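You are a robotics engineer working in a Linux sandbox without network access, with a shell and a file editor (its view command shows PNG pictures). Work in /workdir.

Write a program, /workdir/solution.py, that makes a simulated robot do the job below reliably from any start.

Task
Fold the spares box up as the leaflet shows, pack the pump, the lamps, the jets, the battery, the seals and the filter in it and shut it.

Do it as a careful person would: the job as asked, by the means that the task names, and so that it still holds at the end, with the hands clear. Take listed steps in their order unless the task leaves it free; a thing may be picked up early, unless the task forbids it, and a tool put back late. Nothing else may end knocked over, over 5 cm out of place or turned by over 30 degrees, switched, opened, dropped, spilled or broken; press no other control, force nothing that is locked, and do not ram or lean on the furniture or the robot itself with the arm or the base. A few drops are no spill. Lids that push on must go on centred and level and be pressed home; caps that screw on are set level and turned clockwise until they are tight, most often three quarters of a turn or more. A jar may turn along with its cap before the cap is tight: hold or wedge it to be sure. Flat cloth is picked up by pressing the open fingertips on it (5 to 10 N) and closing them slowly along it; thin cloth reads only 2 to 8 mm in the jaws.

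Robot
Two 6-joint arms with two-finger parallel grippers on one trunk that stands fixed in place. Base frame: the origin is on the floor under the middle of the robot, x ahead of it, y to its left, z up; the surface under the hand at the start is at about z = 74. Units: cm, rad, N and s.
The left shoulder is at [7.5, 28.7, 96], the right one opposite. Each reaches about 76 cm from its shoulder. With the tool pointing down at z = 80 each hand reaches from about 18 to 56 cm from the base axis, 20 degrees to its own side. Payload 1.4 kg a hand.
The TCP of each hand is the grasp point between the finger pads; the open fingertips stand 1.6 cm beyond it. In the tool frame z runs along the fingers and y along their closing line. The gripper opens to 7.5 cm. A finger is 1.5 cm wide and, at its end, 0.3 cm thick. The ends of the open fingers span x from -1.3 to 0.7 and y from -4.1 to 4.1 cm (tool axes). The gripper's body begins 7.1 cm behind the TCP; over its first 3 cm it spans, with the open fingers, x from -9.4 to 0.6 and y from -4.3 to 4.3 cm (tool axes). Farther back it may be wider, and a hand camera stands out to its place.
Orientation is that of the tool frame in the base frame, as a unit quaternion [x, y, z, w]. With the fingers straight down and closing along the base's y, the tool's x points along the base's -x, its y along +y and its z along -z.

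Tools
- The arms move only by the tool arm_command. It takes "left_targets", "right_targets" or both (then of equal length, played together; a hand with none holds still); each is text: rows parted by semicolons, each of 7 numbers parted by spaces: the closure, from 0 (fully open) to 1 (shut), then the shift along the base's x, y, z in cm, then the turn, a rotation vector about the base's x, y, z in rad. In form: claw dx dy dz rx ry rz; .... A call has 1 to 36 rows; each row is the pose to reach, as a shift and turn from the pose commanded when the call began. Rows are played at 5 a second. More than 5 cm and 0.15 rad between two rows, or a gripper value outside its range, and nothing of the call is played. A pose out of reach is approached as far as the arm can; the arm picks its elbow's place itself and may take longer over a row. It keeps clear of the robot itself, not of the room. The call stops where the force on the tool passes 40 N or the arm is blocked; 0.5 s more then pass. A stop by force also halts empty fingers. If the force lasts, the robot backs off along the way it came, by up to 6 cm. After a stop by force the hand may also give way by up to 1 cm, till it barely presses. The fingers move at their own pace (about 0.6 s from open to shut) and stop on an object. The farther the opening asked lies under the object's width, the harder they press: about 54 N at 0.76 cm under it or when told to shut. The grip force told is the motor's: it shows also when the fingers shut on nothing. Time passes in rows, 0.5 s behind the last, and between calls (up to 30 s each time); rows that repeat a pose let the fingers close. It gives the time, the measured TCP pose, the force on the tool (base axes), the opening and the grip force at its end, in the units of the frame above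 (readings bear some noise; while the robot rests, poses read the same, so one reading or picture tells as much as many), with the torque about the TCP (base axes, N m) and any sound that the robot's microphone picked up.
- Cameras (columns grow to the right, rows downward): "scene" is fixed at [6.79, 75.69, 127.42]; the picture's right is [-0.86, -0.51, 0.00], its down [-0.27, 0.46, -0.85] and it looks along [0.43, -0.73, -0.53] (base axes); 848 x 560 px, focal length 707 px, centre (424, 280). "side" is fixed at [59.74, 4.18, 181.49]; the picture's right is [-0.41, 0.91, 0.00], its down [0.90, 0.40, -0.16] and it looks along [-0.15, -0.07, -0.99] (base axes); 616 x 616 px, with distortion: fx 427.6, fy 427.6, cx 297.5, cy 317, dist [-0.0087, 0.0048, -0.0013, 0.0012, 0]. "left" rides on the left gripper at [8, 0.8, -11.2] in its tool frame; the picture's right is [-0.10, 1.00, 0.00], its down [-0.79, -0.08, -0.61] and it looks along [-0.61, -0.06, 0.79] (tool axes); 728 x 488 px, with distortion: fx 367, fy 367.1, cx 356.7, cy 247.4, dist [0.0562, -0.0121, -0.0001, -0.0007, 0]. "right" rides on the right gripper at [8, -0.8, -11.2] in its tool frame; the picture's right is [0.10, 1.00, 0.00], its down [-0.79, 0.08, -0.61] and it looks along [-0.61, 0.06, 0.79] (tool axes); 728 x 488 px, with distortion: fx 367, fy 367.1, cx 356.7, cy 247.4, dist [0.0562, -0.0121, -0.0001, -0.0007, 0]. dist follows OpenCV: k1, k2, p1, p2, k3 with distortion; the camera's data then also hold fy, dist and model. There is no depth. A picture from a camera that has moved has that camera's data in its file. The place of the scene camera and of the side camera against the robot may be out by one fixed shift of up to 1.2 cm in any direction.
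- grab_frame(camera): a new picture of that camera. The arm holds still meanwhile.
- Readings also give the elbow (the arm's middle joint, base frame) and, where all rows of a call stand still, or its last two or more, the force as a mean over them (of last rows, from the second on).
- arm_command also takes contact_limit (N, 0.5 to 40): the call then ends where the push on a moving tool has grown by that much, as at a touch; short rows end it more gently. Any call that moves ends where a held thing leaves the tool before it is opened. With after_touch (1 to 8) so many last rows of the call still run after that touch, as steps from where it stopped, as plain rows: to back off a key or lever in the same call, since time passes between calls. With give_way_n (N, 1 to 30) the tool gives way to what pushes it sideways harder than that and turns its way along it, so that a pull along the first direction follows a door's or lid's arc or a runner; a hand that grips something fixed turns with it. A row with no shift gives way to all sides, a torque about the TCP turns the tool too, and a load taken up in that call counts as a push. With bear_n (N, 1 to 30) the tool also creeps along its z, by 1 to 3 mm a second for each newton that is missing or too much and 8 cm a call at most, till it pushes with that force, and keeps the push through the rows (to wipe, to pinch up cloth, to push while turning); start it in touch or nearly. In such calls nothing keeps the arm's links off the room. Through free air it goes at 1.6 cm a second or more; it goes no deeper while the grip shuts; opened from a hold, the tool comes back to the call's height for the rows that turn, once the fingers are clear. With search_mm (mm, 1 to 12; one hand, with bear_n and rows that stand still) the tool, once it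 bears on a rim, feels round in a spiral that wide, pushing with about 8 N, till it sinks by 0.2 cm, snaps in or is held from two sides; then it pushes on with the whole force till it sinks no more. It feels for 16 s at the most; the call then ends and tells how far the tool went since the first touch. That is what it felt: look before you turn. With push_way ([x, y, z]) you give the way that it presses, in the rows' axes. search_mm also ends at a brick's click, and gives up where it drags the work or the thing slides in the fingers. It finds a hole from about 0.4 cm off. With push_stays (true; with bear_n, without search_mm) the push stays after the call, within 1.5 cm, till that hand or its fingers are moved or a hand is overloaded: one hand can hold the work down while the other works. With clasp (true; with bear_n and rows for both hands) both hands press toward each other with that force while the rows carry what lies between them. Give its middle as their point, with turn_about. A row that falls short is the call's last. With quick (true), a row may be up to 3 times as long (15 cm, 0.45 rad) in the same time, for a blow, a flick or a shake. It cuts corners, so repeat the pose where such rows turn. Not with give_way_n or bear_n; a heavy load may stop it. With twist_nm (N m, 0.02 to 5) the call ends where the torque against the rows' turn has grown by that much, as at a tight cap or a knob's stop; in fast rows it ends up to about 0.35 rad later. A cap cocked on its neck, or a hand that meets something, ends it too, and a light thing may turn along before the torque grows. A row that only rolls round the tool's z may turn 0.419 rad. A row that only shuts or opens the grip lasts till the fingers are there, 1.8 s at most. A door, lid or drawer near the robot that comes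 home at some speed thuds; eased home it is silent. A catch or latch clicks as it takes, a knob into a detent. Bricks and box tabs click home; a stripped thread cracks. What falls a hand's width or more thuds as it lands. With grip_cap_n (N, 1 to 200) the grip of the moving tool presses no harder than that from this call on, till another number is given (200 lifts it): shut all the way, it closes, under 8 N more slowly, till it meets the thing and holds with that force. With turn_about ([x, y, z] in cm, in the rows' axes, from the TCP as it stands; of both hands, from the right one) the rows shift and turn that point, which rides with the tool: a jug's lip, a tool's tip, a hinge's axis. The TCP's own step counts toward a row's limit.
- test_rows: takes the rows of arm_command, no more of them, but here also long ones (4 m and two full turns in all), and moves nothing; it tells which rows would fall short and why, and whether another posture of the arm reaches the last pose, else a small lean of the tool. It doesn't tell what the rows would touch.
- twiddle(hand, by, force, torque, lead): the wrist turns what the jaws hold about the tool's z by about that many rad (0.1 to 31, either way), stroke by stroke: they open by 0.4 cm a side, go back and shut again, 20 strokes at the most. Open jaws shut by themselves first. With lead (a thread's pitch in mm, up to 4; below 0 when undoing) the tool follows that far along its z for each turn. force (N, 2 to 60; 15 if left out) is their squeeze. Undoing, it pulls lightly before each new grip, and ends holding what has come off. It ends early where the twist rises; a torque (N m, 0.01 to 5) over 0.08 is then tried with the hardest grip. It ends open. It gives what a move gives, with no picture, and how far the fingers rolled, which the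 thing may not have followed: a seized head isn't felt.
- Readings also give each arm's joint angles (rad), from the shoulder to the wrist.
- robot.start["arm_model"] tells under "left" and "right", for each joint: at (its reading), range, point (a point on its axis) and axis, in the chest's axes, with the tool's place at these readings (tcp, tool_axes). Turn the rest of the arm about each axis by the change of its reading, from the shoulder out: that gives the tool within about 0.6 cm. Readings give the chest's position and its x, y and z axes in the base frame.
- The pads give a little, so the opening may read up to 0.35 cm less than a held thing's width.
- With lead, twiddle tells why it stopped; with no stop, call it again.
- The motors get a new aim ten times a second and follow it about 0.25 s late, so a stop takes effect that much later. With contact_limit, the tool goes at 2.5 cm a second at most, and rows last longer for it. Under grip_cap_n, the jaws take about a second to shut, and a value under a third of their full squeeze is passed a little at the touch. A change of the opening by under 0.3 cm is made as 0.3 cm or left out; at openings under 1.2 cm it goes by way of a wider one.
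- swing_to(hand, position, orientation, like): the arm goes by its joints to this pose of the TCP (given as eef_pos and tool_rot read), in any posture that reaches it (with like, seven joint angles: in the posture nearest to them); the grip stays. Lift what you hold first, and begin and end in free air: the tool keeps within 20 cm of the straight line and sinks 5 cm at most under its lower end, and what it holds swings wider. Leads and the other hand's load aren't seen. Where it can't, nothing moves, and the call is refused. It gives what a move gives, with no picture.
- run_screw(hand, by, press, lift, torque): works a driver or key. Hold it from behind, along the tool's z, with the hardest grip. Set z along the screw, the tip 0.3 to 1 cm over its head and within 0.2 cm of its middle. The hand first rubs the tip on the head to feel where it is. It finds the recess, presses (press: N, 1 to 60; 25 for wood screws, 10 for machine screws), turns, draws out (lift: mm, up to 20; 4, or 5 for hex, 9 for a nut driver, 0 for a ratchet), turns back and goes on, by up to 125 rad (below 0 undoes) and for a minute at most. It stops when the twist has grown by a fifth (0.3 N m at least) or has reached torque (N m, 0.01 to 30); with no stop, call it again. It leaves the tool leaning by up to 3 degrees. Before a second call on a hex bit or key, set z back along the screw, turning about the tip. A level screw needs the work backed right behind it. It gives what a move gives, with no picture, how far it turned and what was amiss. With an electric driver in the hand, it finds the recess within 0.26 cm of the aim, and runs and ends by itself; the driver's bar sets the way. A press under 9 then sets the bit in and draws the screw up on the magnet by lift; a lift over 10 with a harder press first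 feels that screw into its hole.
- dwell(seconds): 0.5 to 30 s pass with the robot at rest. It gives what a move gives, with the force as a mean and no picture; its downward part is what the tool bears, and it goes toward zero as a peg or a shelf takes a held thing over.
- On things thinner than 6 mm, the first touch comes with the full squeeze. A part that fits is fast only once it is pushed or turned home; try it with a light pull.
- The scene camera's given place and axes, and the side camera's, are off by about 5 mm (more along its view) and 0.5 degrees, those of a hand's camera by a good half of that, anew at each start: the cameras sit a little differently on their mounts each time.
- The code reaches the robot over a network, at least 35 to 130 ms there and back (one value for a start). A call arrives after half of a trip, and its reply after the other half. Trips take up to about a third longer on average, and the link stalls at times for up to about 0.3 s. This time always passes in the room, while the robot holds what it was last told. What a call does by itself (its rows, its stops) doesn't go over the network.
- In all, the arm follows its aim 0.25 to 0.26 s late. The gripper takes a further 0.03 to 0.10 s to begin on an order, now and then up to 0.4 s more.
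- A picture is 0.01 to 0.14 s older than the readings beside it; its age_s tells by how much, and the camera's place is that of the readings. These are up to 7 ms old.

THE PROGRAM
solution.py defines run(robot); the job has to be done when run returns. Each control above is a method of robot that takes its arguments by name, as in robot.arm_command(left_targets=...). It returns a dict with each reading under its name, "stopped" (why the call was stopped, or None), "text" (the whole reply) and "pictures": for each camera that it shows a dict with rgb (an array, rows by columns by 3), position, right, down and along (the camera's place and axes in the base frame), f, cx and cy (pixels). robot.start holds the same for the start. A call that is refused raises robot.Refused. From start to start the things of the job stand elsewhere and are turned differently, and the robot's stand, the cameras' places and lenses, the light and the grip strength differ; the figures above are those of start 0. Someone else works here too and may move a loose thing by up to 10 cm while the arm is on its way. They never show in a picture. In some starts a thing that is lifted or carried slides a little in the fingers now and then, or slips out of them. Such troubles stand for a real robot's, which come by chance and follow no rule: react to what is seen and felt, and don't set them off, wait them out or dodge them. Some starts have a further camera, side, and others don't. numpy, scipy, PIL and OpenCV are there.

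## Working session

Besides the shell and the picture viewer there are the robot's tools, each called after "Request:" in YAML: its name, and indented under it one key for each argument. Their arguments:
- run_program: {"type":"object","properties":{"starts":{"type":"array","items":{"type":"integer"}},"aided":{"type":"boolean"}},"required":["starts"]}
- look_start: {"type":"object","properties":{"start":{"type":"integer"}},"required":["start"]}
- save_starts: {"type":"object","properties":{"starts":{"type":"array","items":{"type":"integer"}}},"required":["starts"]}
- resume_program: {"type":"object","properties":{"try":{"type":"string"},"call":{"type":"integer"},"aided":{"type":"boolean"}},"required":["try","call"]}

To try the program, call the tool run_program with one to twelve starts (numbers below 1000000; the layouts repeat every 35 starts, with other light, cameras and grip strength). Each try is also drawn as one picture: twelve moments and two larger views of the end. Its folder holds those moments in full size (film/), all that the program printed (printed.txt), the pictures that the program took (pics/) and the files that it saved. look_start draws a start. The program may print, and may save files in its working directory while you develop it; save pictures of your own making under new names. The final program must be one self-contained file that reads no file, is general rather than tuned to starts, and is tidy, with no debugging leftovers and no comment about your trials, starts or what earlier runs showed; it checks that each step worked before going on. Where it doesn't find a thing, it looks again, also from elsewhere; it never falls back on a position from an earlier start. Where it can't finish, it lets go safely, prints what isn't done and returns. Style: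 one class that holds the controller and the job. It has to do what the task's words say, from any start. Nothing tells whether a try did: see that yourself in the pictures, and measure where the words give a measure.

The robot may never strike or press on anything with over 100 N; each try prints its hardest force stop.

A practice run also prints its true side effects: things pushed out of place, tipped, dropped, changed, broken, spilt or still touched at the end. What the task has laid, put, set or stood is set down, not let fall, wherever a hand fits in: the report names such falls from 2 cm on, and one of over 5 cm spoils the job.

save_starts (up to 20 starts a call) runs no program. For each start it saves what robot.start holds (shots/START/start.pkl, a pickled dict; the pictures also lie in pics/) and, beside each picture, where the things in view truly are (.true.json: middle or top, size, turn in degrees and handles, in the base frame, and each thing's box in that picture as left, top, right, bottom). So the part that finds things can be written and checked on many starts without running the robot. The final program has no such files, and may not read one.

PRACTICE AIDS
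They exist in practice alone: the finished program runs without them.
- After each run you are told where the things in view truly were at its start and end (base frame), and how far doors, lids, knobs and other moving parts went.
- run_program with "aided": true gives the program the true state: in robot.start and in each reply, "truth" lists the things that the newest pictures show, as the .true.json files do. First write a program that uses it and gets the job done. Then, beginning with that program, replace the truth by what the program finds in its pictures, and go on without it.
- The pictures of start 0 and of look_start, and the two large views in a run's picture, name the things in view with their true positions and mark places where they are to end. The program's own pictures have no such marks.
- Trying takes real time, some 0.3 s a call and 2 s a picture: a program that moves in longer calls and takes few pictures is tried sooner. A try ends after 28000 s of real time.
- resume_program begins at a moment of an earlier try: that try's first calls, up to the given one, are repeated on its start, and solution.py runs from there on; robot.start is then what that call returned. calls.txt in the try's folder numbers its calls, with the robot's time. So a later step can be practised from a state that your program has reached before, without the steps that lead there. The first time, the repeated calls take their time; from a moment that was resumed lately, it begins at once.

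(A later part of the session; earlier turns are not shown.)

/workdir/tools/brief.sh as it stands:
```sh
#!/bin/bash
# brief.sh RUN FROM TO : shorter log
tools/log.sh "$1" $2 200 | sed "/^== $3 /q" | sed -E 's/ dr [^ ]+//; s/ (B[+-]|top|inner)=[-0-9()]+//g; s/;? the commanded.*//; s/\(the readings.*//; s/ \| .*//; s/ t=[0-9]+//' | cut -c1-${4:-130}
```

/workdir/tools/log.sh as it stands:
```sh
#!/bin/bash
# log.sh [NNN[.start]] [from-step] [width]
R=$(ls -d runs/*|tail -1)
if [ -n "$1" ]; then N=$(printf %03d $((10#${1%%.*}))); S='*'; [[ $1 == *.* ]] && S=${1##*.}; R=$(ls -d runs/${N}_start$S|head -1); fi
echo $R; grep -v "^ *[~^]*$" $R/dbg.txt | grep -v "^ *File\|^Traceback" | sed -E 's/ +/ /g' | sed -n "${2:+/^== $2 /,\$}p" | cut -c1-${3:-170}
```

Request:
run_program:
  starts: [0,3,4,8,11,13,20,22]
  aided: true

```text
start 0: the program ran to its end; ended at 1073 s after 678 calls; force stops 2, the hardest at 40 N; side effects: none; picture: runs/096_start0/film.png
truly, at the start (base frame, cm): spares box middle [48.6, -3.1, 74.1], turned 12.0 degrees; pump middle [38.9, 40.3, 75.0], turned -166.0 degrees; spares box inside top [48.6, -2.9, 74.3], turned 12.0 degrees; lamps middle [66.6, 22.5, 74.8], turned -5.0 degrees; jets middle [44.0, 34.9, 74.9], turned -174.0 degrees; battery middle [47.0, -28.8, 75.0], turned 62.0 degrees; seals middle [31.8, -30.3, 74.8], turned -78.0 degrees; filter middle [57.1, -44.1, 75.0], turned -160.0 degrees; spares box left front ear middle [38.4, -16.3, 74.1], turned to -0.0 degrees (shut 90.0, open 0.0); spares box left side middle [36.1, -5.8, 74.1], turned to 0.0 degrees (shut 90.0, open 0.0); spares box front wall middle [50.9, -13.6, 74.1], turned to -0.0 degrees (shut 90.0, open 0.0); spares box wall top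 middle [51.6, -16.6, 74.1], turned to -0.0 degrees (shut 90.0, open 0.0); spares box inner wall middle [52.2, -19.4, 74.1], turned to -0.0 degrees (shut 90.0, open 0.0); spares box left back ear middle [33.8, 4.7, 74.1], turned to 0.0 degrees (shut 90.0, open 0.0); spares box left lid wing middle [32.5, 15.4, 74.1], turned to 0.0 degrees (shut 90.0, open 0.0); spares box back wall middle [46.3, 7.5, 74.1], turned to -0.0 degrees (shut 90.0, open 0.0)
truly, at the end (base frame, cm): spares box middle [39.7, -0.2, 74.1], turned -4.0 degrees; pump middle [34.9, 4.4, 75.3], turned 86.0 degrees; spares box inside top [39.7, 0.0, 74.3], turned -4.0 degrees; lamps middle [40.3, 3.9, 75.1], turned -94.0 degrees; jets middle [45.9, 3.5, 75.2], turned 86.0 degrees; battery middle [34.1, -2.6, 75.3], turned 86.0 degrees; seals middle [39.7, -3.8, 75.1], turned -93.0 degrees; filter middle [45.2, -4.4, 75.3], turned -95.0 degrees; spares box wall top middle [39.1, -8.0, 79.5], turned to 87.2 degrees (shut 90.0, open 0.0); spares box left front ear middle [31.9, -7.5, 76.8], turned to 89.6 degrees (shut 90.0, open 0.0); spares box left back ear middle [33.1, 8.2, 76.8], turned to 89.5 degrees (shut 90.0, open 0.0); spares box front wall middle [39.1, -8.4, 76.8], turned to 89.5 degrees (shut 90.0, open 0.0); spares box inner wall middle [39.2, -7.6, 76.9], turned to 92.0 degrees (shut 90.0, open 0.0); spares box back wall middle [40.3, 8.0, 76.8], turned to 87.7 degrees (shut 90.0, open 0.0); spares box lid flap middle [39.2, -7.2, 76.6], turned to 85.0 degrees (shut 90.0, open 0.0); spares box right back ear middle [47.4, 7.1, 76.8], turned to 89.5 degrees (shut 90.0, open 0.0)
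truly, parts that move: spares box left front ear turns from 90 (shut) to 0 (open) degrees: -0 at the start, -18.6 to 152.6 on the way, 89.6 at the end; spares box left side turns from 90 (shut) to 0 (open) degrees: 0 at the start, 0 to 144.4 on the way, 89.7 at the end; spares box front wall turns from 90 (shut) to 0 (open) degrees: -0 at the start, -0 to 90.5 on the way, 89.5 at the end; spares box wall top turns from 90 (shut) to 0 (open) degrees: -0 at the start, -0.3 to 96.8 on the way, 87.2 at the end; spares box inner wall turns from 90 (shut) to 0 (open) degrees: -0 at the start, -0.4 to 109 on the way, 92 at the end; spares box left back ear turns from 90 (shut) to 0 (open) degrees: 0 at the start, -18.9 to 152 on the way, 89.5 at the end; spares box left lid wing turns from 90 (shut) to 0 (open) degrees: 0 at the start, 0 to 149.5 on the way, 88.1 at the end; spares box back wall turns from 90 (shut) to 0 (open) degrees: -0 at the start, -3.9 to 90.5 on the way, 87.7 at the end

start 3: the program ran to its end; ended at 1227 s after 765 calls; force stops 0; side effects: none; picture: runs/096_start3/film.png
truly, at the start (base frame, cm): spares box middle [43.2, 12.3, 74.1], turned 1.0 degrees; pump middle [71.0, 42.9, 75.0], turned -44.0 degrees; spares box inside top [43.2, 12.5, 74.3], turned 1.0 degrees; lamps middle [43.8, 57.4, 74.8], turned 38.0 degrees; jets middle [60.2, 52.0, 74.9], turned -36.0 degrees; battery middle [39.5, -32.0, 75.0], turned 125.0 degrees; seals middle [36.9, -20.9, 74.8], turned 42.0 degrees; filter middle [50.5, -15.8, 75.0], turned -66.0 degrees; spares box left lid wing middle [31.0, 33.5, 74.1], turned to 0.0 degrees (shut 90.0, open 0.0); spares box left back ear middle [30.2, 22.8, 74.1], turned to 0.0 degrees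 (shut 90.0, open 0.0); spares box lid middle [42.8, 33.4, 74.1], turned to 0.0 degrees (shut 90.0, open 0.0); spares box back wall middle [43.0, 23.1, 74.1], turned to -0.0 degrees (shut 90.0, open 0.0); spares box lid flap middle [42.6, 43.3, 74.1], turned to 0.0 degrees (shut 90.0, open 0.0); spares box left side middle [30.4, 12.1, 74.1], turned to 0.0 degrees (shut 90.0, open 0.0); spares box right lid wing middle [54.5, 34.0, 74.1], turned to 0.0 degrees (shut 90.0, open 0.0); spares box right back ear middle [55.8, 23.3, 74.1], turned to 0.0 degrees (shut 90.0, open 0.0)
truly, at the end (base frame, cm): spares box middle [38.7, 0.8, 74.1], turned -4.0 degrees; pump middle [33.2, 4.1, 75.3], turned -93.0 degrees; spares box inside top [38.7, 1.0, 74.3], turned -4.0 degrees; lamps middle [39.1, 4.3, 75.1], turned -94.0 degrees; jets middle [44.6, 4.1, 75.2], turned 87.0 degrees; battery middle [33.3, -2.0, 76.3], turned -94.0 degrees; seals middle [38.7, -3.4, 75.1], turned 86.0 degrees; filter middle [44.3, -3.6, 75.3], turned 86.0 degrees; spares box wall top middle [38.1, -7.0, 79.5], turned to 88.2 degrees (shut 90.0, open 0.0); spares box left back ear middle [32.0, 9.1, 76.8], turned to 89.5 degrees (shut 90.0, open 0.0); spares box left front ear middle [30.9, -6.5, 76.8], turned to 89.6 degrees (shut 90.0, open 0.0); spares box front wall middle [38.1, -7.3, 76.8], turned to 89.5 degrees (shut 90.0, open 0.0); spares box back wall middle [39.2, 9.1, 76.8], turned to 87.7 degrees (shut 90.0, open 0.0); spares box inner wall middle [38.2, -6.6, 76.9], turned to 91.1 degrees (shut 90.0, open 0.0); spares box lid flap middle [38.2, -6.2, 76.6], turned to 85.0 degrees (shut 90.0, open 0.0); spares box right back ear middle [46.4, 8.2, 76.8], turned to 89.5 degrees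 (shut 90.0, open 0.0)
truly, parts that move: spares box left lid wing turns from 90 (shut) to 0 (open) degrees: 0 at the start, 0 to 151 on the way, 88.6 at the end; spares box left back ear turns from 90 (shut) to 0 (open) degrees: 0 at the start, -16.5 to 153.6 on the way, 89.5 at the end; spares box lid turns from 90 (shut) to 0 (open) degrees: 0 at the start, -0.3 to 94.7 on the way, 94.7 at the end; spares box back wall turns from 90 (shut) to 0 (open) degrees: -0 at the start, -0.8 to 90.5 on the way, 87.7 at the end; spares box lid flap turns from 90 (shut) to 0 (open) degrees: 0 at the start, 0 to 104 on the way, 85 at the end; spares box left side turns from 90 (shut) to 0 (open) degrees: 0 at the start, 0 to 143.5 on the way, 89.7 at the end; spares box right lid wing turns from 90 (shut) to 0 (open) degrees: 0 at the start, 0 to 150.4 on the way, 88.5 at the end; spares box right back ear turns from 90 (shut) to 0 (open) degrees: 0 at the start, -28.8 to 151.3 on the way, 89.5 at the end

start 4: the program ran to its end; ended at 1142 s after 698 calls; force stops 1, the hardest at 40 N; side effects: none; picture: runs/096_start4/film.png
truly, at the start (base frame, cm): spares box middle [47.5, 1.4, 74.1], turned -35.0 degrees; pump middle [36.8, 29.2, 75.0], turned -128.0 degrees; spares box inside top [47.6, 1.6, 74.3], turned -35.0 degrees; lamps middle [52.3, 40.0, 74.8], turned 10.0 degrees; jets middle [70.5, 52.1, 74.9], turned -178.0 degrees; battery middle [48.9, -38.0, 75.0], turned -58.0 degrees; seals middle [35.1, -21.3, 74.8], turned -89.0 degrees; filter middle [50.6, -28.8, 75.0], turned 84.0 degrees; spares box inner wall middle [38.0, -12.4, 74.1], turned to -0.0 degrees (shut 90.0, open 0.0); spares box wall top middle [39.7,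 -9.9, 74.1], turned to -0.0 degrees (shut 90.0, open 0.0); spares box left front ear middle [30.9, -0.2, 74.1], turned to -0.0 degrees (shut 90.0, open 0.0); spares box front wall middle [41.4, -7.5, 74.1], turned to -0.0 degrees (shut 90.0, open 0.0); spares box left side middle [37.0, 8.7, 74.1], turned to 0.0 degrees (shut 90.0, open 0.0); spares box right front ear middle [52.0, -14.7, 74.1], turned to -0.0 degrees (shut 90.0, open 0.0); spares box right side middle [58.1, -5.8, 74.1], turned to 0.0 degrees (shut 90.0, open 0.0); spares box left back ear middle [43.1, 17.6, 74.1], turned to 0.0 degrees (shut 90.0, open 0.0)
truly, at the end (base frame, cm): spares box middle [39.6, -0.6, 74.1], turned -5.0 degrees; pump middle [34.7, 4.1, 75.3], turned 86.0 degrees; spares box inside top [39.6, -0.5, 74.3], turned -5.0 degrees; lamps middle [40.2, 3.3, 75.1], turned -95.0 degrees; jets middle [45.8, 2.9, 75.2], turned 85.0 degrees; battery middle [33.7, -3.5, 75.3], turned 86.0 degrees; seals middle [39.4, -4.8, 75.1], turned -95.0 degrees; filter middle [44.8, -5.1, 75.3], turned 86.0 degrees; spares box wall top middle [38.9, -8.5, 79.5], turned to 86.3 degrees (shut 90.0, open 0.0); spares box left front ear middle [31.7, -7.9, 76.8], turned to 89.6 degrees (shut 90.0, open 0.0); spares box left back ear middle [33.0, 7.8, 76.8], turned to 89.5 degrees (shut 90.0, open 0.0); spares box front wall middle [38.9, -8.8, 76.8], turned to 89.5 degrees (shut 90.0, open 0.0); spares box inner wall middle [39.0, -8.1, 76.9], turned to 93.0 degrees (shut 90.0, open 0.0); spares box lid flap middle [39.0, -7.6, 76.6], turned to 85.0 degrees (shut 90.0, open 0.0); spares box back wall middle [40.2, 7.6, 76.8], turned to 87.7 degrees (shut 90.0, open 0.0); spares box right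 back ear middle [47.4, 6.6, 76.8], turned to 89.5 degrees (shut 90.0, open 0.0)
truly, parts that move: spares box inner wall turns from 90 (shut) to 0 (open) degrees: -0 at the start, -0.1 to 108 on the way, 93 at the end; spares box wall top turns from 90 (shut) to 0 (open) degrees: -0 at the start, -0 to 97.8 on the way, 86.3 at the end; spares box left front ear turns from 90 (shut) to 0 (open) degrees: -0 at the start, -14.1 to 152.1 on the way, 89.6 at the end; spares box front wall turns from 90 (shut) to 0 (open) degrees: -0 at the start, -0 to 90.5 on the way, 89.5 at the end; spares box left side turns from 90 (shut) to 0 (open) degrees: 0 at the start, 0 to 142.8 on the way, 89.7 at the end; spares box right front ear turns from 90 (shut) to 0 (open) degrees: -0 at the start, -25.8 to 152 on the way, 89.6 at the end; spares box right side turns from 90 (shut) to 0 (open) degrees: 0 at the start, 0 to 146.9 on the way, 90.1 at the end; spares box left back ear turns from 90 (shut) to 0 (open) degrees: 0 at the start, -14.5 to 151.7 on the way, 89.5 at the end

start 8: the program ran to its end; ended at 391 s after 284 calls; force stops 2, the hardest at 40 N; side effects: none; picture: runs/096_start8/film.png
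truly, at the start (base frame, cm): spares box middle [45.0, -8.5, 74.1], turned 45.0 degrees; pump middle [35.8, 27.3, 75.0], turned -117.0 degrees; spares box inside top [44.9, -8.4, 74.3], turned 45.0 degrees; lamps middle [57.7, 23.5, 74.8], turned 148.0 degrees; jets middle [55.0, 43.0, 74.9], turned 149.0 degrees; battery middle [36.5, -42.8, 75.0], turned 2.0 degrees; seals middle [36.7, -34.8, 74.8], turned -116.0 degrees; filter middle [51.2, -32.6, 75.0], turned 167.0 degrees; spares box left side middle [35.9, -17.6, 74.1], turned to 0.0 degrees (shut 90.0, open 0.0); spares box left front ear middle [43.6, -25.2, 74.1], turned to -0.0 degrees (shut 90.0, open 0.0); spares box left back ear middle [28.3, -10.0, 74.1], turned to 0.0 degrees (shut 90.0, open 0.0); spares box front wall middle [52.7, -16.2, 74.1], turned to -0.0 degrees (shut 90.0, open 0.0); spares box wall top middle [54.8, -18.3, 74.1], turned to -0.0 degrees (shut 90.0, open 0.0); spares box inner wall middle [56.9, -20.4, 74.1], turned to -0.0 degrees (shut 90.0, open 0.0); spares box back wall middle [37.3, -0.9, 74.1], turned to -0.0 degrees (shut 90.0, open 0.0); spares box left lid wing middle [21.5, -1.7, 74.1], turned to 0.0 degrees (shut 90.0, open 0.0)
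truly, at the end (base frame, cm): spares box middle [37.5, 2.0, 74.1], turned -12.0 degrees; pump middle [37.9, 42.7, 75.0], turned -158.0 degrees; spares box inside top [37.6, 2.2, 74.3], turned -12.0 degrees; lamps middle [46.5, 43.3, 74.8], turned -164.0 degrees; jets middle [55.0, 43.0, 74.9], turned 149.0 degrees; battery middle [36.5, -42.8, 75.0], turned 2.0 degrees; seals middle [36.7, -34.8, 74.8], turned -116.0 degrees; filter middle [47.8, -37.8, 75.0], turned 169.0 degrees; spares box right side middle [50.0, -0.6, 74.8], turned to 13.8 degrees (shut 90.0, open 0.0); spares box right front ear middle [47.8, -11.1, 74.8], turned to 1.0 degrees (shut 90.0, open 0.0); spares box right back ear middle [52.2, 9.9, 74.8], turned to 0.5 degrees (shut 90.0, open 0.0); spares box front wall middle [35.3, -8.6, 74.2], turned to 0.1 degrees (shut 90.0, open 0.0); spares box wall top middle [34.7, -11.5, 74.2], turned to 0.0 degrees (shut 90.0, open 0.0); spares box inner wall middle [34.1, -14.4, 74.2], turned to -0.0 degrees (shut 90.0, open 0.0); spares box back wall middle [39.8, 12.6, 74.1], turned to -0.0 degrees (shut 90.0, open 0.0); spares box left lid wing middle [30.5, 25.4, 74.2], turned to 0.1 degrees (shut 90.0, open 0.0)
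truly, parts that move: spares box left side turns from 90 (shut) to 0 (open) degrees: 0 at the start, 0 to 0.1 on the way, 0.1 at the end; spares box left front ear turns from 90 (shut) to 0 (open) degrees: -0 at the start, -0 to 0.1 on the way, 0 at the end; spares box left back ear turns from 90 (shut) to 0 (open) degrees: 0 at the start, 0 to 0 on the way, 0 at the end; spares box front wall turns from 90 (shut) to 0 (open) degrees: -0 at the start, -0 to 0.8 on the way, 0.1 at the end; spares box wall top turns from 90 (shut) to 0 (open) degrees: -0 at the start, -0.1 to -0 on the way, 0 at the end; spares box inner wall turns from 90 (shut) to 0 (open) degrees: -0 at the start, -0.1 to -0 on the way, -0 at the end; spares box back wall turns from 90 (shut) to 0 (open) degrees: -0 at the start, -0.1 to 0.3 on the way, -0 at the end; spares box left lid wing turns from 90 (shut) to 0 (open) degrees: 0 at the start, 0 to 0.2 on the way, 0.1 at the end
~^^
  File "solution.py", line 1362, in raise_flap
    raise Unfinished(f"a {name[0]} doesn't stay up")
<run_path>.Unfinished: a side doesn't stay up

start 11: the program ran to its end; ended at 933 s after 558 calls; force stops 2, the hardest at 40 N; side effects: none; picture: runs/096_start11/film.png
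truly, at the start (base frame, cm): spares box middle [29.1, -7.5, 74.1], turned 7.0 degrees; pump middle [45.1, 24.3, 75.0], turned -166.0 degrees; spares box inside top [29.1, -7.3, 74.3], turned 7.0 degrees; lamps middle [22.7, 38.8, 74.8], turned 55.0 degrees; jets middle [58.3, 34.9, 74.9], turned 174.0 degrees; battery middle [51.0, -43.9, 75.0], turned 166.0 degrees; seals middle [43.0, -37.2, 74.8], turned 58.0 degrees; filter middle [36.9, -30.6, 75.0], turned 169.0 degrees; spares box front wall middle [30.4, -18.3, 74.1], turned to -0.0 degrees (shut 90.0, open 0.0); spares box wall top middle [30.7, -21.2, 74.1], turned to -0.0 degrees (shut 90.0, open 0.0); spares box inner wall middle [31.1, -24.1, 74.1], turned to -0.0 degrees (shut 90.0, open 0.0); spares box right front ear middle [43.1, -16.7, 74.1], turned to -0.0 degrees (shut 90.0, open 0.0); spares box left front ear middle [17.7, -19.6, 74.1], turned to -0.0 degrees (shut 90.0, open 0.0); spares box right side middle [41.9, -6.0, 74.1], turned to 0.0 degrees (shut 90.0, open 0.0); spares box left side middle [16.4, -9.0, 74.1], turned to 0.0 degrees (shut 90.0, open 0.0); spares box back wall middle [27.9, 3.3, 74.1], turned to -0.0 degrees (shut 90.0, open 0.0)
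truly, at the end (base frame, cm): spares box middle [37.7, -9.3, 74.2], turned -5.0 degrees; pump middle [44.0, 42.4, 75.0], turned -161.0 degrees; spares box inside top [37.7, -9.2, 74.4], turned -5.0 degrees; lamps middle [22.7, 38.8, 74.8], turned 55.0 degrees; jets middle [59.3, 35.0, 74.9], turned -179.0 degrees; battery middle [51.0, -43.9, 75.0], turned 166.0 degrees; seals middle [43.0, -37.2, 74.8], turned 58.0 degrees; filter middle [34.4, -37.4, 75.0], turned 165.0 degrees; spares box wall top middle [37.0, -17.2, 79.5], turned to 87.4 degrees (shut 90.0, open 0.0); spares box left back ear middle [31.1, -0.9, 76.9], turned to 87.8 degrees (shut 90.0, open 0.0); spares box left side middle [27.5, -8.6, 76.9], turned to 89.4 degrees (shut 90.0, open 0.0); spares box inner wall middle [37.1, -16.8, 76.9], turned to 91.8 degrees (shut 90.0, open 0.0); spares box front wall middle [37.0, -17.5, 76.8], turned to 89.5 degrees (shut 90.0, open 0.0); spares box right back ear middle [45.5, -2.0, 76.9], turned to 87.0 degrees (shut 90.0, open 0.0); spares box right side middle [47.8, -10.2, 76.9], turned to 90.6 degrees (shut 90.0, open 0.0); spares box right front ear middle [44.2, -17.7, 76.8], turned to 89.6 degrees (shut 90.0, open 0.0)
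truly, parts that move: spares box front wall turns from 90 (shut) to 0 (open) degrees: -0 at the start, -0.1 to 90.5 on the way, 89.5 at the end; spares box wall top turns from 90 (shut) to 0 (open) degrees: -0 at the start, -0.1 to 97.5 on the way, 87.4 at the end; spares box inner wall turns from 90 (shut) to 0 (open) degrees: -0 at the start, -0.1 to 109.7 on the way, 91.8 at the end; spares box right front ear turns from 90 (shut) to 0 (open) degrees: -0 at the start, -25.1 to 151 on the way, 89.6 at the end; spares box left front ear turns from 90 (shut) to 0 (open) degrees: -0 at the start, -17.4 to 151.9 on the way, 89.6 at the end; spares box right side turns from 90 (shut) to 0 (open) degrees: 0 at the start, 0 to 146.7 on the way, 90.6 at the end; spares box left side turns from 90 (shut) to 0 (open) degrees: 0 at the start, 0 to 143.9 on the way, 89.4 at the end; spares box back wall turns from 90 (shut) to 0 (open) degrees: -0 at the start, -1.6 to 1.3 on the way, 0 at the end
look(hand)
  File "solution.py", line 879, in look
    raise Unfinished("the box can't be made out")
<run_path>.Unfinished: the box can't be made out

start 13: the program ran to its end; ended at 1079 s after 662 calls; force stops 4, the hardest at 40 N; side effects: none; picture: runs/096_start13/film.png
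truly, at the start (base frame, cm): spares box middle [42.3, 7.0, 74.1], turned 169.0 degrees; pump middle [40.3, 34.5, 75.0], turned -91.0 degrees; spares box inside top [42.3, 6.8, 74.3], turned 169.0 degrees; lamps middle [45.3, 53.0, 74.8], turned 16.0 degrees; jets middle [64.5, 32.0, 74.9], turned 118.0 degrees; battery middle [68.8, -25.7, 75.0], turned 88.0 degrees; seals middle [49.5, -30.5, 74.8], turned -8.0 degrees; filter middle [33.7, -35.0, 75.0], turned 140.0 degrees; spares box right lid wing middle [26.7, -11.8, 74.1], turned to 0.0 degrees (shut 90.0, open 0.0); spares box lid middle [38.3, -13.7, 74.1], turned to 0.0 degrees (shut 90.0, open 0.0); spares box right back ear middle [27.7, -1.1, 74.1], turned to 0.0 degrees (shut 90.0, open 0.0); spares box back wall middle [40.2, -3.6, 74.1], turned to -0.0 degrees (shut 90.0, open 0.0); spares box lid flap middle [36.4, -23.4, 74.1], turned to 0.0 degrees (shut 90.0, open 0.0); spares box left lid wing middle [49.7, -16.3, 74.1], turned to 0.0 degrees (shut 90.0, open 0.0); spares box right side middle [29.7, 9.5, 74.1], turned to -0.0 degrees (shut 90.0, open 0.0); spares box left back ear middle [52.8, -6.0, 74.1], turned to 0.0 degrees (shut 90.0, open 0.0)
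truly, at the end (base frame, cm): spares box middle [38.6, 22.8, 74.2], turned -178.0 degrees; pump middle [41.1, 36.7, 75.0], turned 10.0 degrees; lamps middle [45.3, 53.0, 74.8], turned 16.0 degrees; jets middle [64.5, 32.0, 74.9], turned 118.0 degrees; battery middle [68.8, -25.7, 75.0], turned 88.0 degrees; seals middle [47.5, -41.1, 74.8], turned -16.0 degrees; filter middle [34.2, -42.7, 75.0], turned 153.0 degrees; spares box right back ear middle [31.7, 14.6, 76.8], turned to 89.7 degrees (shut 90.0, open 0.0); spares box back wall middle [39.0, 11.9, 74.2], turned to -0.1 degrees (shut 90.0, open 0.0); spares box left back ear middle [46.3, 14.3, 76.8], turned to 71.3 degrees (shut 90.0, open 0.0); spares box lid middle [39.5, 1.7, 74.1], turned to 0.0 degrees (shut 90.0, open 0.0); spares box right lid wing middle [29.8, 0.9, 76.2], turned to 89.5 degrees (shut 90.0, open 0.0); spares box left lid wing middle [49.2, 1.7, 76.2], turned to 88.4 degrees (shut 90.0, open 0.0); spares box lid flap middle [39.8, -7.1, 76.1], turned to 59.7 degrees (shut 90.0, open 0.0); spares box right side middle [28.4, 22.3, 76.8], turned to 90.1 degrees (shut 90.0, open 0.0); spares box left side middle [48.7, 23.2, 76.8], turned to 90.5 degrees (shut 90.0, open 0.0)
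truly, parts that move: spares box right lid wing turns from 90 (shut) to 0 (open) degrees: 0 at the start, 0 to 151.9 on the way, 89.5 at the end; spares box lid turns from 90 (shut) to 0 (open) degrees: 0 at the start, -3 to 14.6 on the way, 0 at the end; spares box right back ear turns from 90 (shut) to 0 (open) degrees: 0 at the start, -19.7 to 152.7 on the way, 89.7 at the end; spares box back wall turns from 90 (shut) to 0 (open) degrees: -0 at the start, -1.2 to 3.8 on the way, -0.1 at the end; spares box lid flap turns from 90 (shut) to 0 (open) degrees: 0 at the start, 0 to 104.1 on the way, 59.7 at the end; spares box left lid wing turns from 90 (shut) to 0 (open) degrees: 0 at the start, 0 to 149.9 on the way, 88.4 at the end; spares box right side turns from 90 (shut) to 0 (open) degrees: -0 at the start, -0 to 144.8 on the way, 90.1 at the end; spares box left back ear turns from 90 (shut) to 0 (open) degrees: 0 at the start, -27.6 to 151 on the way, 71.3 at the end
le "solution.py", line 1604, in raise_back
    raise Unfinished("the back wall doesn't stay up")
<run_path>.Unfinished: the back wall doesn't stay up

start 20: the program ran to its end; ended at 1157 s after 733 calls; force stops 1, the hardest at 40 N; side effects: none; picture: runs/096_start20/film.png
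truly, at the start (base frame, cm): spares box middle [48.5, -15.7, 74.1], turned -5.0 degrees; pump middle [51.4, 30.8, 75.0], turned -61.0 degrees; spares box inside top [48.5, -15.5, 74.3], turned -5.0 degrees; lamps middle [59.0, 26.4, 74.8], turned -171.0 degrees; jets middle [72.5, 33.5, 74.9], turned 99.0 degrees; battery middle [63.7, -42.4, 75.0], turned 115.0 degrees; seals middle [47.1, -49.7, 74.8], turned -138.0 degrees; filter middle [71.0, -37.6, 75.0], turned 171.0 degrees; spares box left front ear middle [34.9, -25.3, 74.1], turned to -0.0 degrees (shut 90.0, open 0.0); spares box inner wall middle [47.1, -32.4, 74.1], turned to -0.0 degrees (shut 90.0, open 0.0); spares box wall top middle [47.4, -29.5, 74.1], turned to -0.0 degrees (shut 90.0, open 0.0); spares box lid flap middle [51.1, 15.2, 74.1], turned to 0.0 degrees (shut 90.0, open 0.0); spares box front wall middle [47.6, -26.5, 74.1], turned to -0.0 degrees (shut 90.0, open 0.0); spares box left lid wing middle [38.6, 6.7, 74.1], turned to 0.0 degrees (shut 90.0, open 0.0)
truly, at the end (base frame, cm): spares box middle [40.4, -0.4, 74.1], turned -4.0 degrees; pump middle [35.1, 4.3, 75.3], turned 87.0 degrees; spares box inside top [40.4, -0.2, 74.3], turned -4.0 degrees; lamps middle [40.9, 3.3, 75.1], turned 87.0 degrees; jets middle [46.4, 3.6, 75.2], turned -94.0 degrees; battery middle [34.8, -3.4, 75.3], turned -94.0 degrees; seals middle [40.3, -4.8, 75.1], turned -94.0 degrees; filter middle [45.9, -4.8, 75.3], turned -94.0 degrees; spares box wall top middle [39.9, -8.2, 79.5], turned to 88.9 degrees (shut 90.0, open 0.0); spares box left back ear middle [33.7, 8.0, 76.8], turned to 89.5 degrees (shut 90.0, open 0.0); spares box front wall middle [39.9, -8.5, 76.8], turned to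 89.5 degrees (shut 90.0, open 0.0); spares box inner wall middle [39.9, -7.8, 76.9], turned to 90.3 degrees (shut 90.0, open 0.0); spares box lid flap middle [39.9, -7.4, 76.7], turned to 85.3 degrees (shut 90.0, open 0.0); spares box back wall middle [41.0, 7.9, 76.8], turned to 87.7 degrees (shut 90.0, open 0.0); spares box left lid wing middle [30.7, 0.7, 77.1], turned to 88.1 degrees (shut 90.0, open 0.0); spares box right back ear middle [48.1, 7.0, 76.8], turned to 89.5 degrees (shut 90.0, open 0.0)
truly, parts that move: spares box left front ear turns from 90 (shut) to 0 (open) degrees: -0 at the start, -19.3 to 152.6 on the way, 89.6 at the end; spares box inner wall turns from 90 (shut) to 0 (open) degrees: -0 at the start, -0 to 108.7 on the way, 90.3 at the end; spares box wall top turns from 90 (shut) to 0 (open) degrees: -0 at the start, -0 to 98.2 on the way, 88.9 at the end; spares box lid flap turns from 90 (shut) to 0 (open) degrees: 0 at the start, -0.1 to 113.7 on the way, 85.3 at the end; spares box front wall turns from 90 (shut) to 0 (open) degrees: -0 at the start, -0 to 90.5 on the way, 89.5 at the end; spares box left lid wing turns from 90 (shut) to 0 (open) degrees: 0 at the start, 0 to 149.9 on the way, 88.1 at the end; spares box left side turns from 90 (shut) to 0 (open) degrees: 0 at the start, 0 to 144.7 on the way, 89.7 at the end; spares box left back ear turns from 90 (shut) to 0 (open) degrees: 0 at the start, -19.6 to 151.5 on the way, 89.5 at the end

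start 22: the program ran to its end; ended at 1228 s after 776 calls; force stops 0; side effects: none; picture: runs/096_start22/film.png
truly, at the start (base frame, cm): spares box middle [46.6, 8.9, 74.1], turned -6.0 degrees; pump middle [40.0, 53.7, 75.0], turned -102.0 degrees; spares box inside top [46.7, 9.1, 74.3], turned -6.0 degrees; lamps middle [55.8, 48.0, 74.8], turned -65.0 degrees; jets middle [74.8, 33.2, 74.9], turned 77.0 degrees; battery middle [65.7, -10.7, 75.0], turned 132.0 degrees; seals middle [67.4, -21.0, 74.8], turned -64.0 degrees; filter middle [47.3, -29.6, 75.0], turned -47.0 degrees; spares box left lid wing middle [37.1, 31.4, 74.1], turned to 0.0 degrees (shut 90.0, open 0.0); spares box lid flap middle [49.8, 39.7, 74.1], turned to 0.0 degrees (shut 90.0, open 0.0); spares box lid middle [48.8, 29.9, 74.1], turned to 0.0 degrees (shut 90.0, open 0.0); spares box left back ear middle [35.0, 20.9, 74.1], turned to 0.0 degrees (shut 90.0, open 0.0)
truly, at the end (base frame, cm): spares box middle [41.0, -1.1, 74.1], turned -5.0 degrees; pump middle [36.2, 3.9, 75.3], turned 85.0 degrees; spares box inside top [41.0, -1.0, 74.3], turned -5.0 degrees; lamps middle [41.9, 2.8, 75.1], turned 86.0 degrees; jets middle [47.7, 2.1, 75.2], turned -93.0 degrees; battery middle [35.0, -4.0, 75.3], turned -95.0 degrees; seals middle [40.7, -5.2, 75.1], turned -95.0 degrees; filter middle [46.5, -5.3, 75.3], turned 85.0 degrees; spares box wall top middle [40.4, -9.0, 79.5], turned to 85.8 degrees (shut 90.0, open 0.0); spares box left front ear middle [33.2, -8.4, 76.8], turned to 89.6 degrees (shut 90.0, open 0.0); spares box left back ear middle [34.4, 7.3, 76.8], turned to 89.5 degrees (shut 90.0, open 0.0); spares box front wall middle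 [40.4, -9.3, 76.8], turned to 89.5 degrees (shut 90.0, open 0.0); spares box inner wall middle [40.4, -8.6, 76.9], turned to 93.4 degrees (shut 90.0, open 0.0); spares box back wall middle [41.7, 7.1, 76.8], turned to 87.7 degrees (shut 90.0, open 0.0); spares box lid flap middle [40.5, -8.1, 76.6], turned to 85.2 degrees (shut 90.0, open 0.0); spares box left lid wing middle [31.3, 0.1, 77.1], turned to 88.1 degrees (shut 90.0, open 0.0)
truly, parts that move: spares box left lid wing turns from 90 (shut) to 0 (open) degrees: 0 at the start, 0 to 148.7 on the way, 88.1 at the end; spares box lid flap turns from 90 (shut) to 0 (open) degrees: 0 at the start, 0 to 106.4 on the way, 85.2 at the end; spares box lid turns from 90 (shut) to 0 (open) degrees: 0 at the start, -0.2 to 94.6 on the way, 94.6 at the end; spares box left back ear turns from 90 (shut) to 0 (open) degrees: 0 at the start, -23.7 to 152.3 on the way, 89.5 at the end; spares box left side turns from 90 (shut) to 0 (open) degrees: 0 at the start, 0 to 146.2 on the way, 89.7 at the end; spares box back wall turns from 90 (shut) to 0 (open) degrees: -0 at the start, -4 to 90.5 on the way, 87.7 at the end; spares box inner wall turns from 90 (shut) to 0 (open) degrees: -0 at the start, -0 to 109.6 on the way, 93.4 at the end; spares box wall top turns from 90 (shut) to 0 (open) degrees: -0 at the start, -0 to 96.9 on the way, 85.8 at the end
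```

```bash
cd /workdir && mkdir -p old/ctx12a && cp src/* old/ctx12a/ && python3 tools/sum.py 96; tools/brief.sh 96.8 2 3 150 | head -50
```

```text
# 096_start0 | 0@0: T 27.3 -63.2 60.  m1 box 48.29 -2.99 12.92 | 1@48: je>T ba>T | 2@72: p SL p p p b | 3@146: cy | 4@171: p [STOP] p p b | 5@221: | 6@238: t R (k, k) [reach] | 7@285: cy [reach] | 8@314: | 9@324: p p p b | 10@372: p p [STOP] p b cy | 11@434: p cy p L | 12@495: U | 13@508: pu s? | 14@530: la>T la | 15@557: je | 16@574: ba | 17@590: se | 18@608: fi | 19@628: s? s? | 20@640: D U | 21@677:
# 096_start11 | 0@0: T 16.9 -63.6 59.2 m1 box 29.98 -7.66 6.69 | 1@48: pu>T fi>T | 2@71: p SL SL p p p b b | 3@163: | 4@187: p [STOP] p [STOP] p b cy b | 5@249: | 6@265: t R (k, k) | 7@314: | 8@330: | 9@340: p p p b b | 10@394: p p p b cy b | 11@462: p cy p L w E! | 12@520: U cy w w w 
   <run_path>.Unfinished: the box can't be made out
# 096_start13 | 0@0: T 26.5 -64. 58.8 m-1 box 41.29 -6.76 11.18 | 1@48: pu>T se>T fi>T | 2@86: p SL E! E! E! E! p p p b SL E! E! E! | 3@178: E! E! E! | 4@195: p E! E! p E! p p E! p b E! | 5@263: E! E! E! | 6@279: t E! E! R E! E! E! [reach] (k, k) [reach] E! | 7@330: cy [reach] E! E! E! E! E! E! E! E! E! | 8@381: E! E! | 9@391: p E! E! p E! p E! b cy E! | 10@455: p cy E! E! E! p E! p E! b E! | 11@518: p E! E! p E! L E! E! w w E! | 12@575: U cy E! E! E! E! [STOP] E! U cy E! E! E! E! [STOP] E! U cy E! E! E! E! [STOP] [STOP] E! 
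   <run_path>.Unfinished: the back wall doesn't stay up
# 096_start20 | 0@0: T 32.9 -68. 54.8 m1 box  49.08 -15.38 -4.42 | 1@48: pu>T la>T | 2@74: p SL p p p [STOP] b | 3@150: | 4@167: p cy p b cy | 5@224: | 6@241: t cy R (k, k) | 7@294: | 8@310: cy | 9@335: p p p b | 10@380: p cy p p b cy | 11@452: p cy p L | 12@510: U | 13@523: pu s? | 14@544: la | 15@559: je>T je | 16@588: ba>T ba | 17@622: se | 18@638: fi>T fi | 19@664: s? s? | 20@696: D U | 21@732:
# 096_start22 | 0@0: T 32.9 -48.4 71.2 m1 box 46.65 9.98 -4.56 | 1@48: la>T ba>T | 2@80: p SL [blk] p p E! b b cy b E! | 3@160: | 4@178: p cy p p b cy cy E! | 5@257: cy | 6@284: t cy R (k, k) | 7@337: | 8@354: | 9@364: p p p p b | 10@423: p cy p p b cy | 11@496: p cy p L | 12@560: U | 13@573: pu s? | 14@614: la | 15@631: je>T je | 16@662: ba | 17@679: s? se>T se | 18@717: fi | 19@732: s? | 20@740: D U | 21@775:
# 096_start3 | 0@0: T 27.7 -71.6 68.4 m1 box 43.33 11.79 0.59 | 1@48: se>T fi>T | 2@75: p SL p p p b | 3@148: cy | 4@173: p p p b cy b | 5@243: | 6@260: t R (k, k) | 7@310: | 8@326: | 9@336: p p p p cy b | 10@410: p p p b cy | 11@470: p cy p L L L | 12@552: U | 13@565: pu>T s? pu>T pu E! s? | 14@622: la | 15@638: je>T je | 16@669: ba | 17@685: se | 18@702: fi | 19@716: s? s? | 20@728: D U | 21@764:
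# 096_start4 | 0@0: T 27.7 -71.6 70.  m1 box 47.44 1.85 -33.78 | 1@48: pu>T la>T se>T | 2@85: p SL p p b b | 3@155: | 4@172: p cy p p b b | 5@238: | 6@255: t R (k, k) | 7@305: cy | 8@331: | 9@348: p p p b | 10@394: p p p [STOP] b cy b | 11@458: p cy p L | 12@517: U | 13@530: pu pu s? | 14@561: la | 15@576: je>T je | 16@607: ba | 17@622: se | 18@638: fi | 19@652: s? | 20@660: D U | 21@697:
# 096_start8 | 0@0: T 21.3 -65.2 58.8 m1 box 44.01 -9.43 43.32 | 1@48: pu>T la>T fi>T | 2@96: p SL p p p p p [blk] E! p p [STOP] p [STOP] p SL p p [blk] 
   <run_path>.Unfinished: a side doesn't stay up
runs/096_start8
== 2 the right side call 96 t 115
 96 pry right S+ far side
 96 slide
 98 look r (44.1,-9.5,44) sh 0.98/198 err -0.9,-1.0,-0.6 S+=0 
 109 look r (40.0,1.9,-9) sh 0.89/292 err -0.9,-0.7,-0.6 S+=2(0) 
 112 look r (40.0,2.2,-8) sh 0.56/200 err -0.9,-0.4,-0.3 S+=4(0) 
 125 look r (39.9,2.2,-9) sh 0.89/301 err -1.0,-0.4,-0.5 S+=4(0) 
 127 pry right S+ far side
 138 look r (40.0,2.0,-9) sh 0.90/328 err -1.0,-0.5,-0.5 S+=8(4) 
 140 pry right S+ far side
 151 look r (40.0,2.0,-9) sh 0.89/318 err -0.9,-0.5,-0.6 S+=26(22) 
 153 pry right S+ far side
 166 look r (39.8,2.0,-9) sh 0.84/292 err -0.8,-0.6,-0.8 S+=43(40) 
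 168 pry right S+ far side
 177 look r (38.9,2.6,-10) sh 0.59/203 err -1.0,-0.3,-0.5 S+=19(14) 
 179 pry right S+ far side
 ! stopped 182 settle<land<pry stopped in row 1 (right hand): the arm was blocked (hand on something outside)
 190 look r (38.6,3.0,-11) sh 0.61/196 err -1.1,-0.2,-0.9 S+=17(12) 
 192 pry right S+ far side
 203 look r (38.7,2.9,-11) sh 0.62/197 err -0.9,-0.3,-0.8 S+=27(22) 
 205 pry right S+ far side
 ! stopped 216 pry<raise_flap<exp stopped in row 2 (right hand): the force on the tool passed its limit at 40 N 
 216 look r (39.0,2.3,-8) sh 0.75/164 err -0.9,-0.4,-0.5 S+=52(51) 
 218 pry right S+ far side
 219 look r (38.9,2.3,-8) sh 0.57/185 err -1.0,-0.4,-0.8 S+=49(51) 
 ! stopped 225 settle<land<pry stopped in row 1 (right hand): the force on the tool passed its limit at 40 N 
 232 look r (38.5,3.4,-8) sh 0.62/203 err -1.0,-0.2,-0.1 S+=21(16) 
 234 pry right S+ far side
 234 slide
 236 look r (38.6,2.9,-8) sh 0.85/209 err -0.9,-0.7,-0.4 S+=18 
 246 look r (39.0,0.2,-6) sh 0.89/302 err -0.9,-0.7,-1.1 S+=19(16) 
 249 look r (38.9,0.6,-6) sh 0.58/197 err -1.0,-0.3,-0.9 S+=21(16) 
 259 look r (38.6,0.9,-7) sh 0.61/198 err -1.0,-0.2,-0.6 S+=19(14) 
 261 pry right S+ far side
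 269 look r (38.4,1.1,-7) sh 0.70/217 err -1.0,-0.1,-0.5 S+=19(14) 
 271 pry right S+ far side
 ! stopped 277 land<pry<raise_flap stopped in row 1 (right hand): the arm was blocked (hand on something outside)
 282 look r (36.5,1.9,-13) sh 0.58/190 err -1.0,-0.1,-0.6 S+=19(14) 
 s.exp()
 step()
 raise Unfinished(f"a {name[0]} doesn't stay up")
<run_path>.Unfinished: a side doesn't stay up
```

```bash
cd /workdir && tools/log.sh 96.8 0 220 | head -34 | cut -c1-200; python3 tools/rep.py 96.8 177
```

```text
runs/096_start8
== 0 finding the blank and the cartons call 0 t 0
 calib 21 res [ 6.5 16.6 3.5 5.4 2.5 1.3 3.6 4. 2.4 2.8 3.5 3.4 3.1 2.4 3.1 4.5 3.5 5.7 4.4 5.9 7.7] lens [ 0.1 -0.02 0.18] [ 0.17 -0.12 0.34]
 table [ 21.3 -65.2 58.8] mirror 1 box [44.01 -9.43] 43.32
 48 see pump(36.3,26.8) m0.21 e(0.5,-0.5,-0) lamps(57.2,22.6) m0.09 e(-0.5,-0.9,-4) jets(55.5,41.8) m0.15 e(0.5,-1.2,-0) battery(34.6,-44.2) m0.02 e(-1.9,-1.4,-2) seals(34.9,-35.8) m0.10 e(-1.8,-1.0,-
== 1 making room on the table call 48 t 48
 50 see pump(36.4,26.7) m0.30 e(0.6,-0.6,-1)
 plan pump left lean 0 span 3.6 open 6.6 goal [39.3 41.8] 
 59 see pump(39.2,41.8) m0.23 e(1.3,-0.9,-3)
 61 see lamps(55.0,23.0) m0.46 e(-2.7,-0.5,-2)
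 63 see lamps(58.7,21.9) m0.11 e(1.0,-1.6,-0)
 65 see lamps(58.0,22.0) m0.10 e(0.3,-1.5,-0)
 plan lamps left lean 20 span 4.0 open 7.0 goal [47.3 41.8] 
 78 see lamps(47.7,42.0) m0.07 e(1.2,-1.3,-2)
 81 see filter(49.2,-34.0) m0.09 e(-2.0,-1.4,-2)
 plan filter right lean 0 span 2.4 open 5.4 goal [ 45.3 -39.2] 
 96 see filter(45.7,-39.1) m0.07 e(-2.1,-1.3,-1)
== 2 the right side call 96 t 115
 96 t=115 pry right S+ far side
 96 t=115 slide
 98 look r (44.1,-9.5,44) sh 0.98/198 dr 0.0,0.2,0.4 err -0.9,-1.0,-0.6 S+=0 
 109 look r (40.0,1.9,-9) sh 0.89/292 dr 0.3,0.1,0.1 err -0.9,-0.7,-0.6 S+=2(0) 
 112 look r (40.0,2.2,-8) sh 0.56/200 dr -0.1,-0.1,0.2 err -0.9,-0.4,-0.3 S+=4(0) 
 125 look r (39.9,2.2,-9) sh 0.89/301 dr -0.1,0.2,0.1 err -1.0,-0.4,-0.5 S+=4(0) 
 127 t=166 pry right S+ far side
 138 look r (40.0,2.0,-9) sh 0.90/328 dr -0.3,0.4,0.2 err -1.0,-0.5,-0.5 S+=8(4) 
 140 t=186 pry right S+ far side
 151 look r (40.0,2.0,-9) sh 0.89/318 dr -0.3,0.3,0.2 err -0.9,-0.5,-0.6 S+=26(22) 
 153 t=207 pry right S+ far side
 166 look r (39.8,2.0,-9) sh 0.84/292 dr -0.3,0.3,-0.0 err -0.8,-0.6,-0.8 S+=43(40) 
 168 t=229 pry right S+ far side
 177 look r (38.9,2.6,-10) sh 0.59/203 dr 0.3,-0.0,0.1 err -1.0,-0.3,-0.5 S+=19(14) 
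 179 t=244 pry right S+ far side
 ! stopped 182 settle<land<pry stopped in row 1 (right hand): the arm was blocked (hand on something outside); the commanded pose is now the 
[('side', 1)] 0.5918367346938775 203 [38.86  2.64] -10.467670079318674 true [39.9  2.9]
{('side', 1): (61, 19, 14.2), ('wing', 1): (3, 3, None)}
```

View /workdir/tmp/m.png

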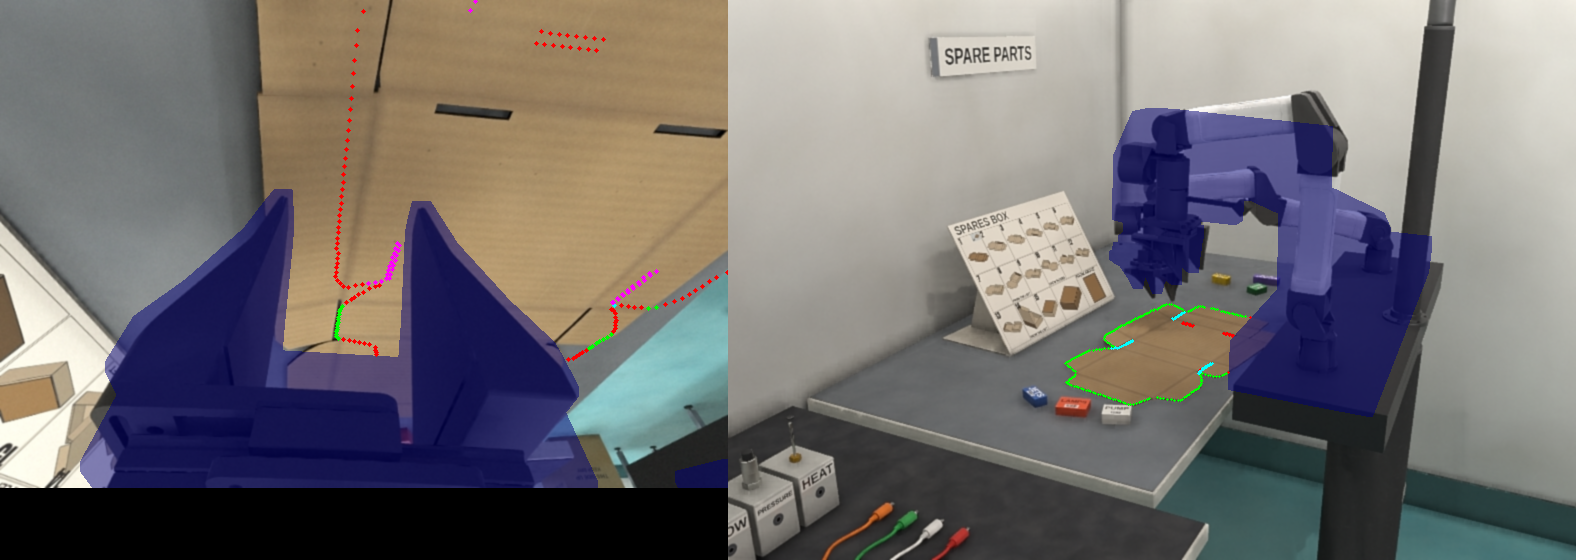

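```bash
cd /workdir && sed -n 319,384p src/c_see.py; for s in 0 3 4 11 13 20 22; do grep -h calib runs/096_start$s/dbg.txt | tr -s ' ' | cut -c1-170; done
```

```text
        def residuals(x):
            self.box = about(first[:3, 3], np.r_[x[:2], 0, 0, 0, x[2]]) @ first
            for k, hand in enumerate(HANDS):
                self.arm_error[hand] = x[3 + 9 * k:12 + 9 * k]
            for k, camera in enumerate(self.fixed):
                self.lens_error[camera] = about(np.zeros(3), x[21 + 6 * k:27 + 6 * k])
            result = [x / spread]
            for view, root in zip(sightings, roots):
                self.place(view)
                measured = {**view, "pose": self.box @ view["in box"]}
                result.append(root @ np.r_[self.pivot(measured) - self.pivot(view), gap(measured["pose"], view["pose"])[3:]])
            return np.concatenate(result)

        best = least_squares(residuals, np.zeros(len(spread)), x_scale=spread, loss="soft_l1", f_scale=2.0, max_nfev=12)
        return residuals(best.x)[len(spread):].reshape(-1, 6)

    def survey_poses(self, hand):
        """Poses of many kinds from which a hand's camera sees the blank and the table beside it."""
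        way = 1 if hand == "right" else -1
        middle = np.clip(apply(self.box, (-3, 5, 0)), (34, -5, TABLE), (39, 5, TABLE))
        stances = [(0, -8, 18, 0, 0), (0, -8, 12, 40, 0), (2, -2, 9, 90, 0), (8, -5, 9, 80, 25), (-3, -3, 9, 50, 25),
                   (-2, -5, 9, 0, 0), (0, -18, 9, 90, 0), (12, -26, 14, 50, 25), (2, -38, 16, 55, 0)]
        poses = [pose(middle + (x, way * y, z), rot("z", way * turn) @ rot("y", -lean) @ DOWN) for x, y, z, turn, lean in stances]
        return [target for target in poses if self.reaches(hand, target)]

    def find_blank(self):
        self.move_both({hand: [0, self.home(hand)] for hand in HANDS})
        for hand in (None, *HANDS):
            if hand:
                self.move(hand, self.overlook(hand))
            box = self.find_box([self.view(camera) for camera in (*HANDS, *self.fixed)], np.arange(0, 360, 4))
            if hand:
                self.park(hand)
            if box is not None:
                self.box = box
                return
        raise Unfinished("the blank isn't to be seen")

    def survey(self):
        """Find the blank, the table and the cartons, and set the arms and cameras right by the blank."""
        self.find_blank()
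        if abs(heading(self.box)) > 90:
            self.swap_sides()
        for _ in range(3):
            views = [self.view(camera) for camera in (*self.fixed, *HANDS)]
            first = self.locate_view(views[0])
            for hand in HANDS:
                for target in self.survey_poses(hand):
                    self.move(hand, target)
                    views.append(self.view(hand))
                self.park(hand)
                shifts = [self.lens_shift(view) for view in views if view["camera"] == hand]
                self.lens_error[hand] = pose(np.median(shifts, 0))
            last = self.locate_view(self.view("scene"))
            if first and last and np.linalg.norm(apply(last["in box"] @ inverse(first["in box"]), (0, 0, 0))) < 1.0:
                sightings = [sighting for sighting in map(self.locate_view, views) if sighting]
                if all(sum(sighting["camera"] == hand for sighting in sightings) >= 4 for hand in HANDS):
                    break
            self.find_blank()
        else:
            raise Unfinished("the blank can't be measured")
        self.calibrate(sightings)
        for view in views:
            self.place(view)
        self.table = self.find_table(views)
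        self.note_cartons(views)
 calib 21 res [0.5 0.4 1.3 2.1 2.5 2.1 2.9 1.3 1.7 1.3 1.9 2.2 2.8 1.7 1.7 1.4 3.1 1.6 2. 2.2 3.5] lens [ 0.04 -0.17 -0.62] [0.02 0.12 0.2 ]
 calib 21 res [6.8 2.8 8.4 3.7 5.8 6.5 5.6 6.4 6.6 6.9 7.2 6.7 8. 3.6 2.3 2.8 4.4 3.4 4.1 4.1 4.4] lens [ 0.11 -0.16 -0.13] [ 0.11 -0.06 -0.32]
 calib 21 res [5.1 7.3 2.8 3. 1.5 1.5 2. 1.2 3.2 2.3 2.9 4.2 1.8 2.1 2.7 2.5 3. 2.3 2.1 2.4 3.2] lens [ 0.09 -0.01 -0.01] [-0.1 -0.36 -0.46]
 calib 21 res [5.9 0.8 3.1 3.3 1.2 3. 2.6 3.2 4.2 1.5 2.4 3.4 2.8 1.5 2.6 2. 2.1 2.8 2.4 2.8 4.1] lens [-0.01 -0.13 -0.65] [-0.1 0.18 -0.45]
 calib 20 res [3.9 0.7 2.9 3.2 2.8 2.4 1.5 2.4 2.7 1.6 2.9 4.7 1.5 1.7 3. 2.6 2.3 1.4 1.8 4.1] lens [ 0.12 0.17 -0.2 ] [0.15 0.43 0.04]
 calib 20 res [1.8 1.2 3.8 3. 2.1 1.7 1.6 3. 1.7 1.4 2.8 2.1 1.4 1.4 2. 2. 2.4 2.8 2.7 4.6] lens [-0.42 0.03 0.02] [-0.33 -0. 0.43]
 calib 22 res [12.6 10. 2.7 4.8 2.8 2.7 2.7 3.5 4.5 3.1 2.8 3.9 5.9 5.8 3.7 2.5 4. 3.6 4.9 4.6 3.6 3. ] lens [-0.09 -0.07 -0.73] [ 0.05 0.01 -0.02]
```

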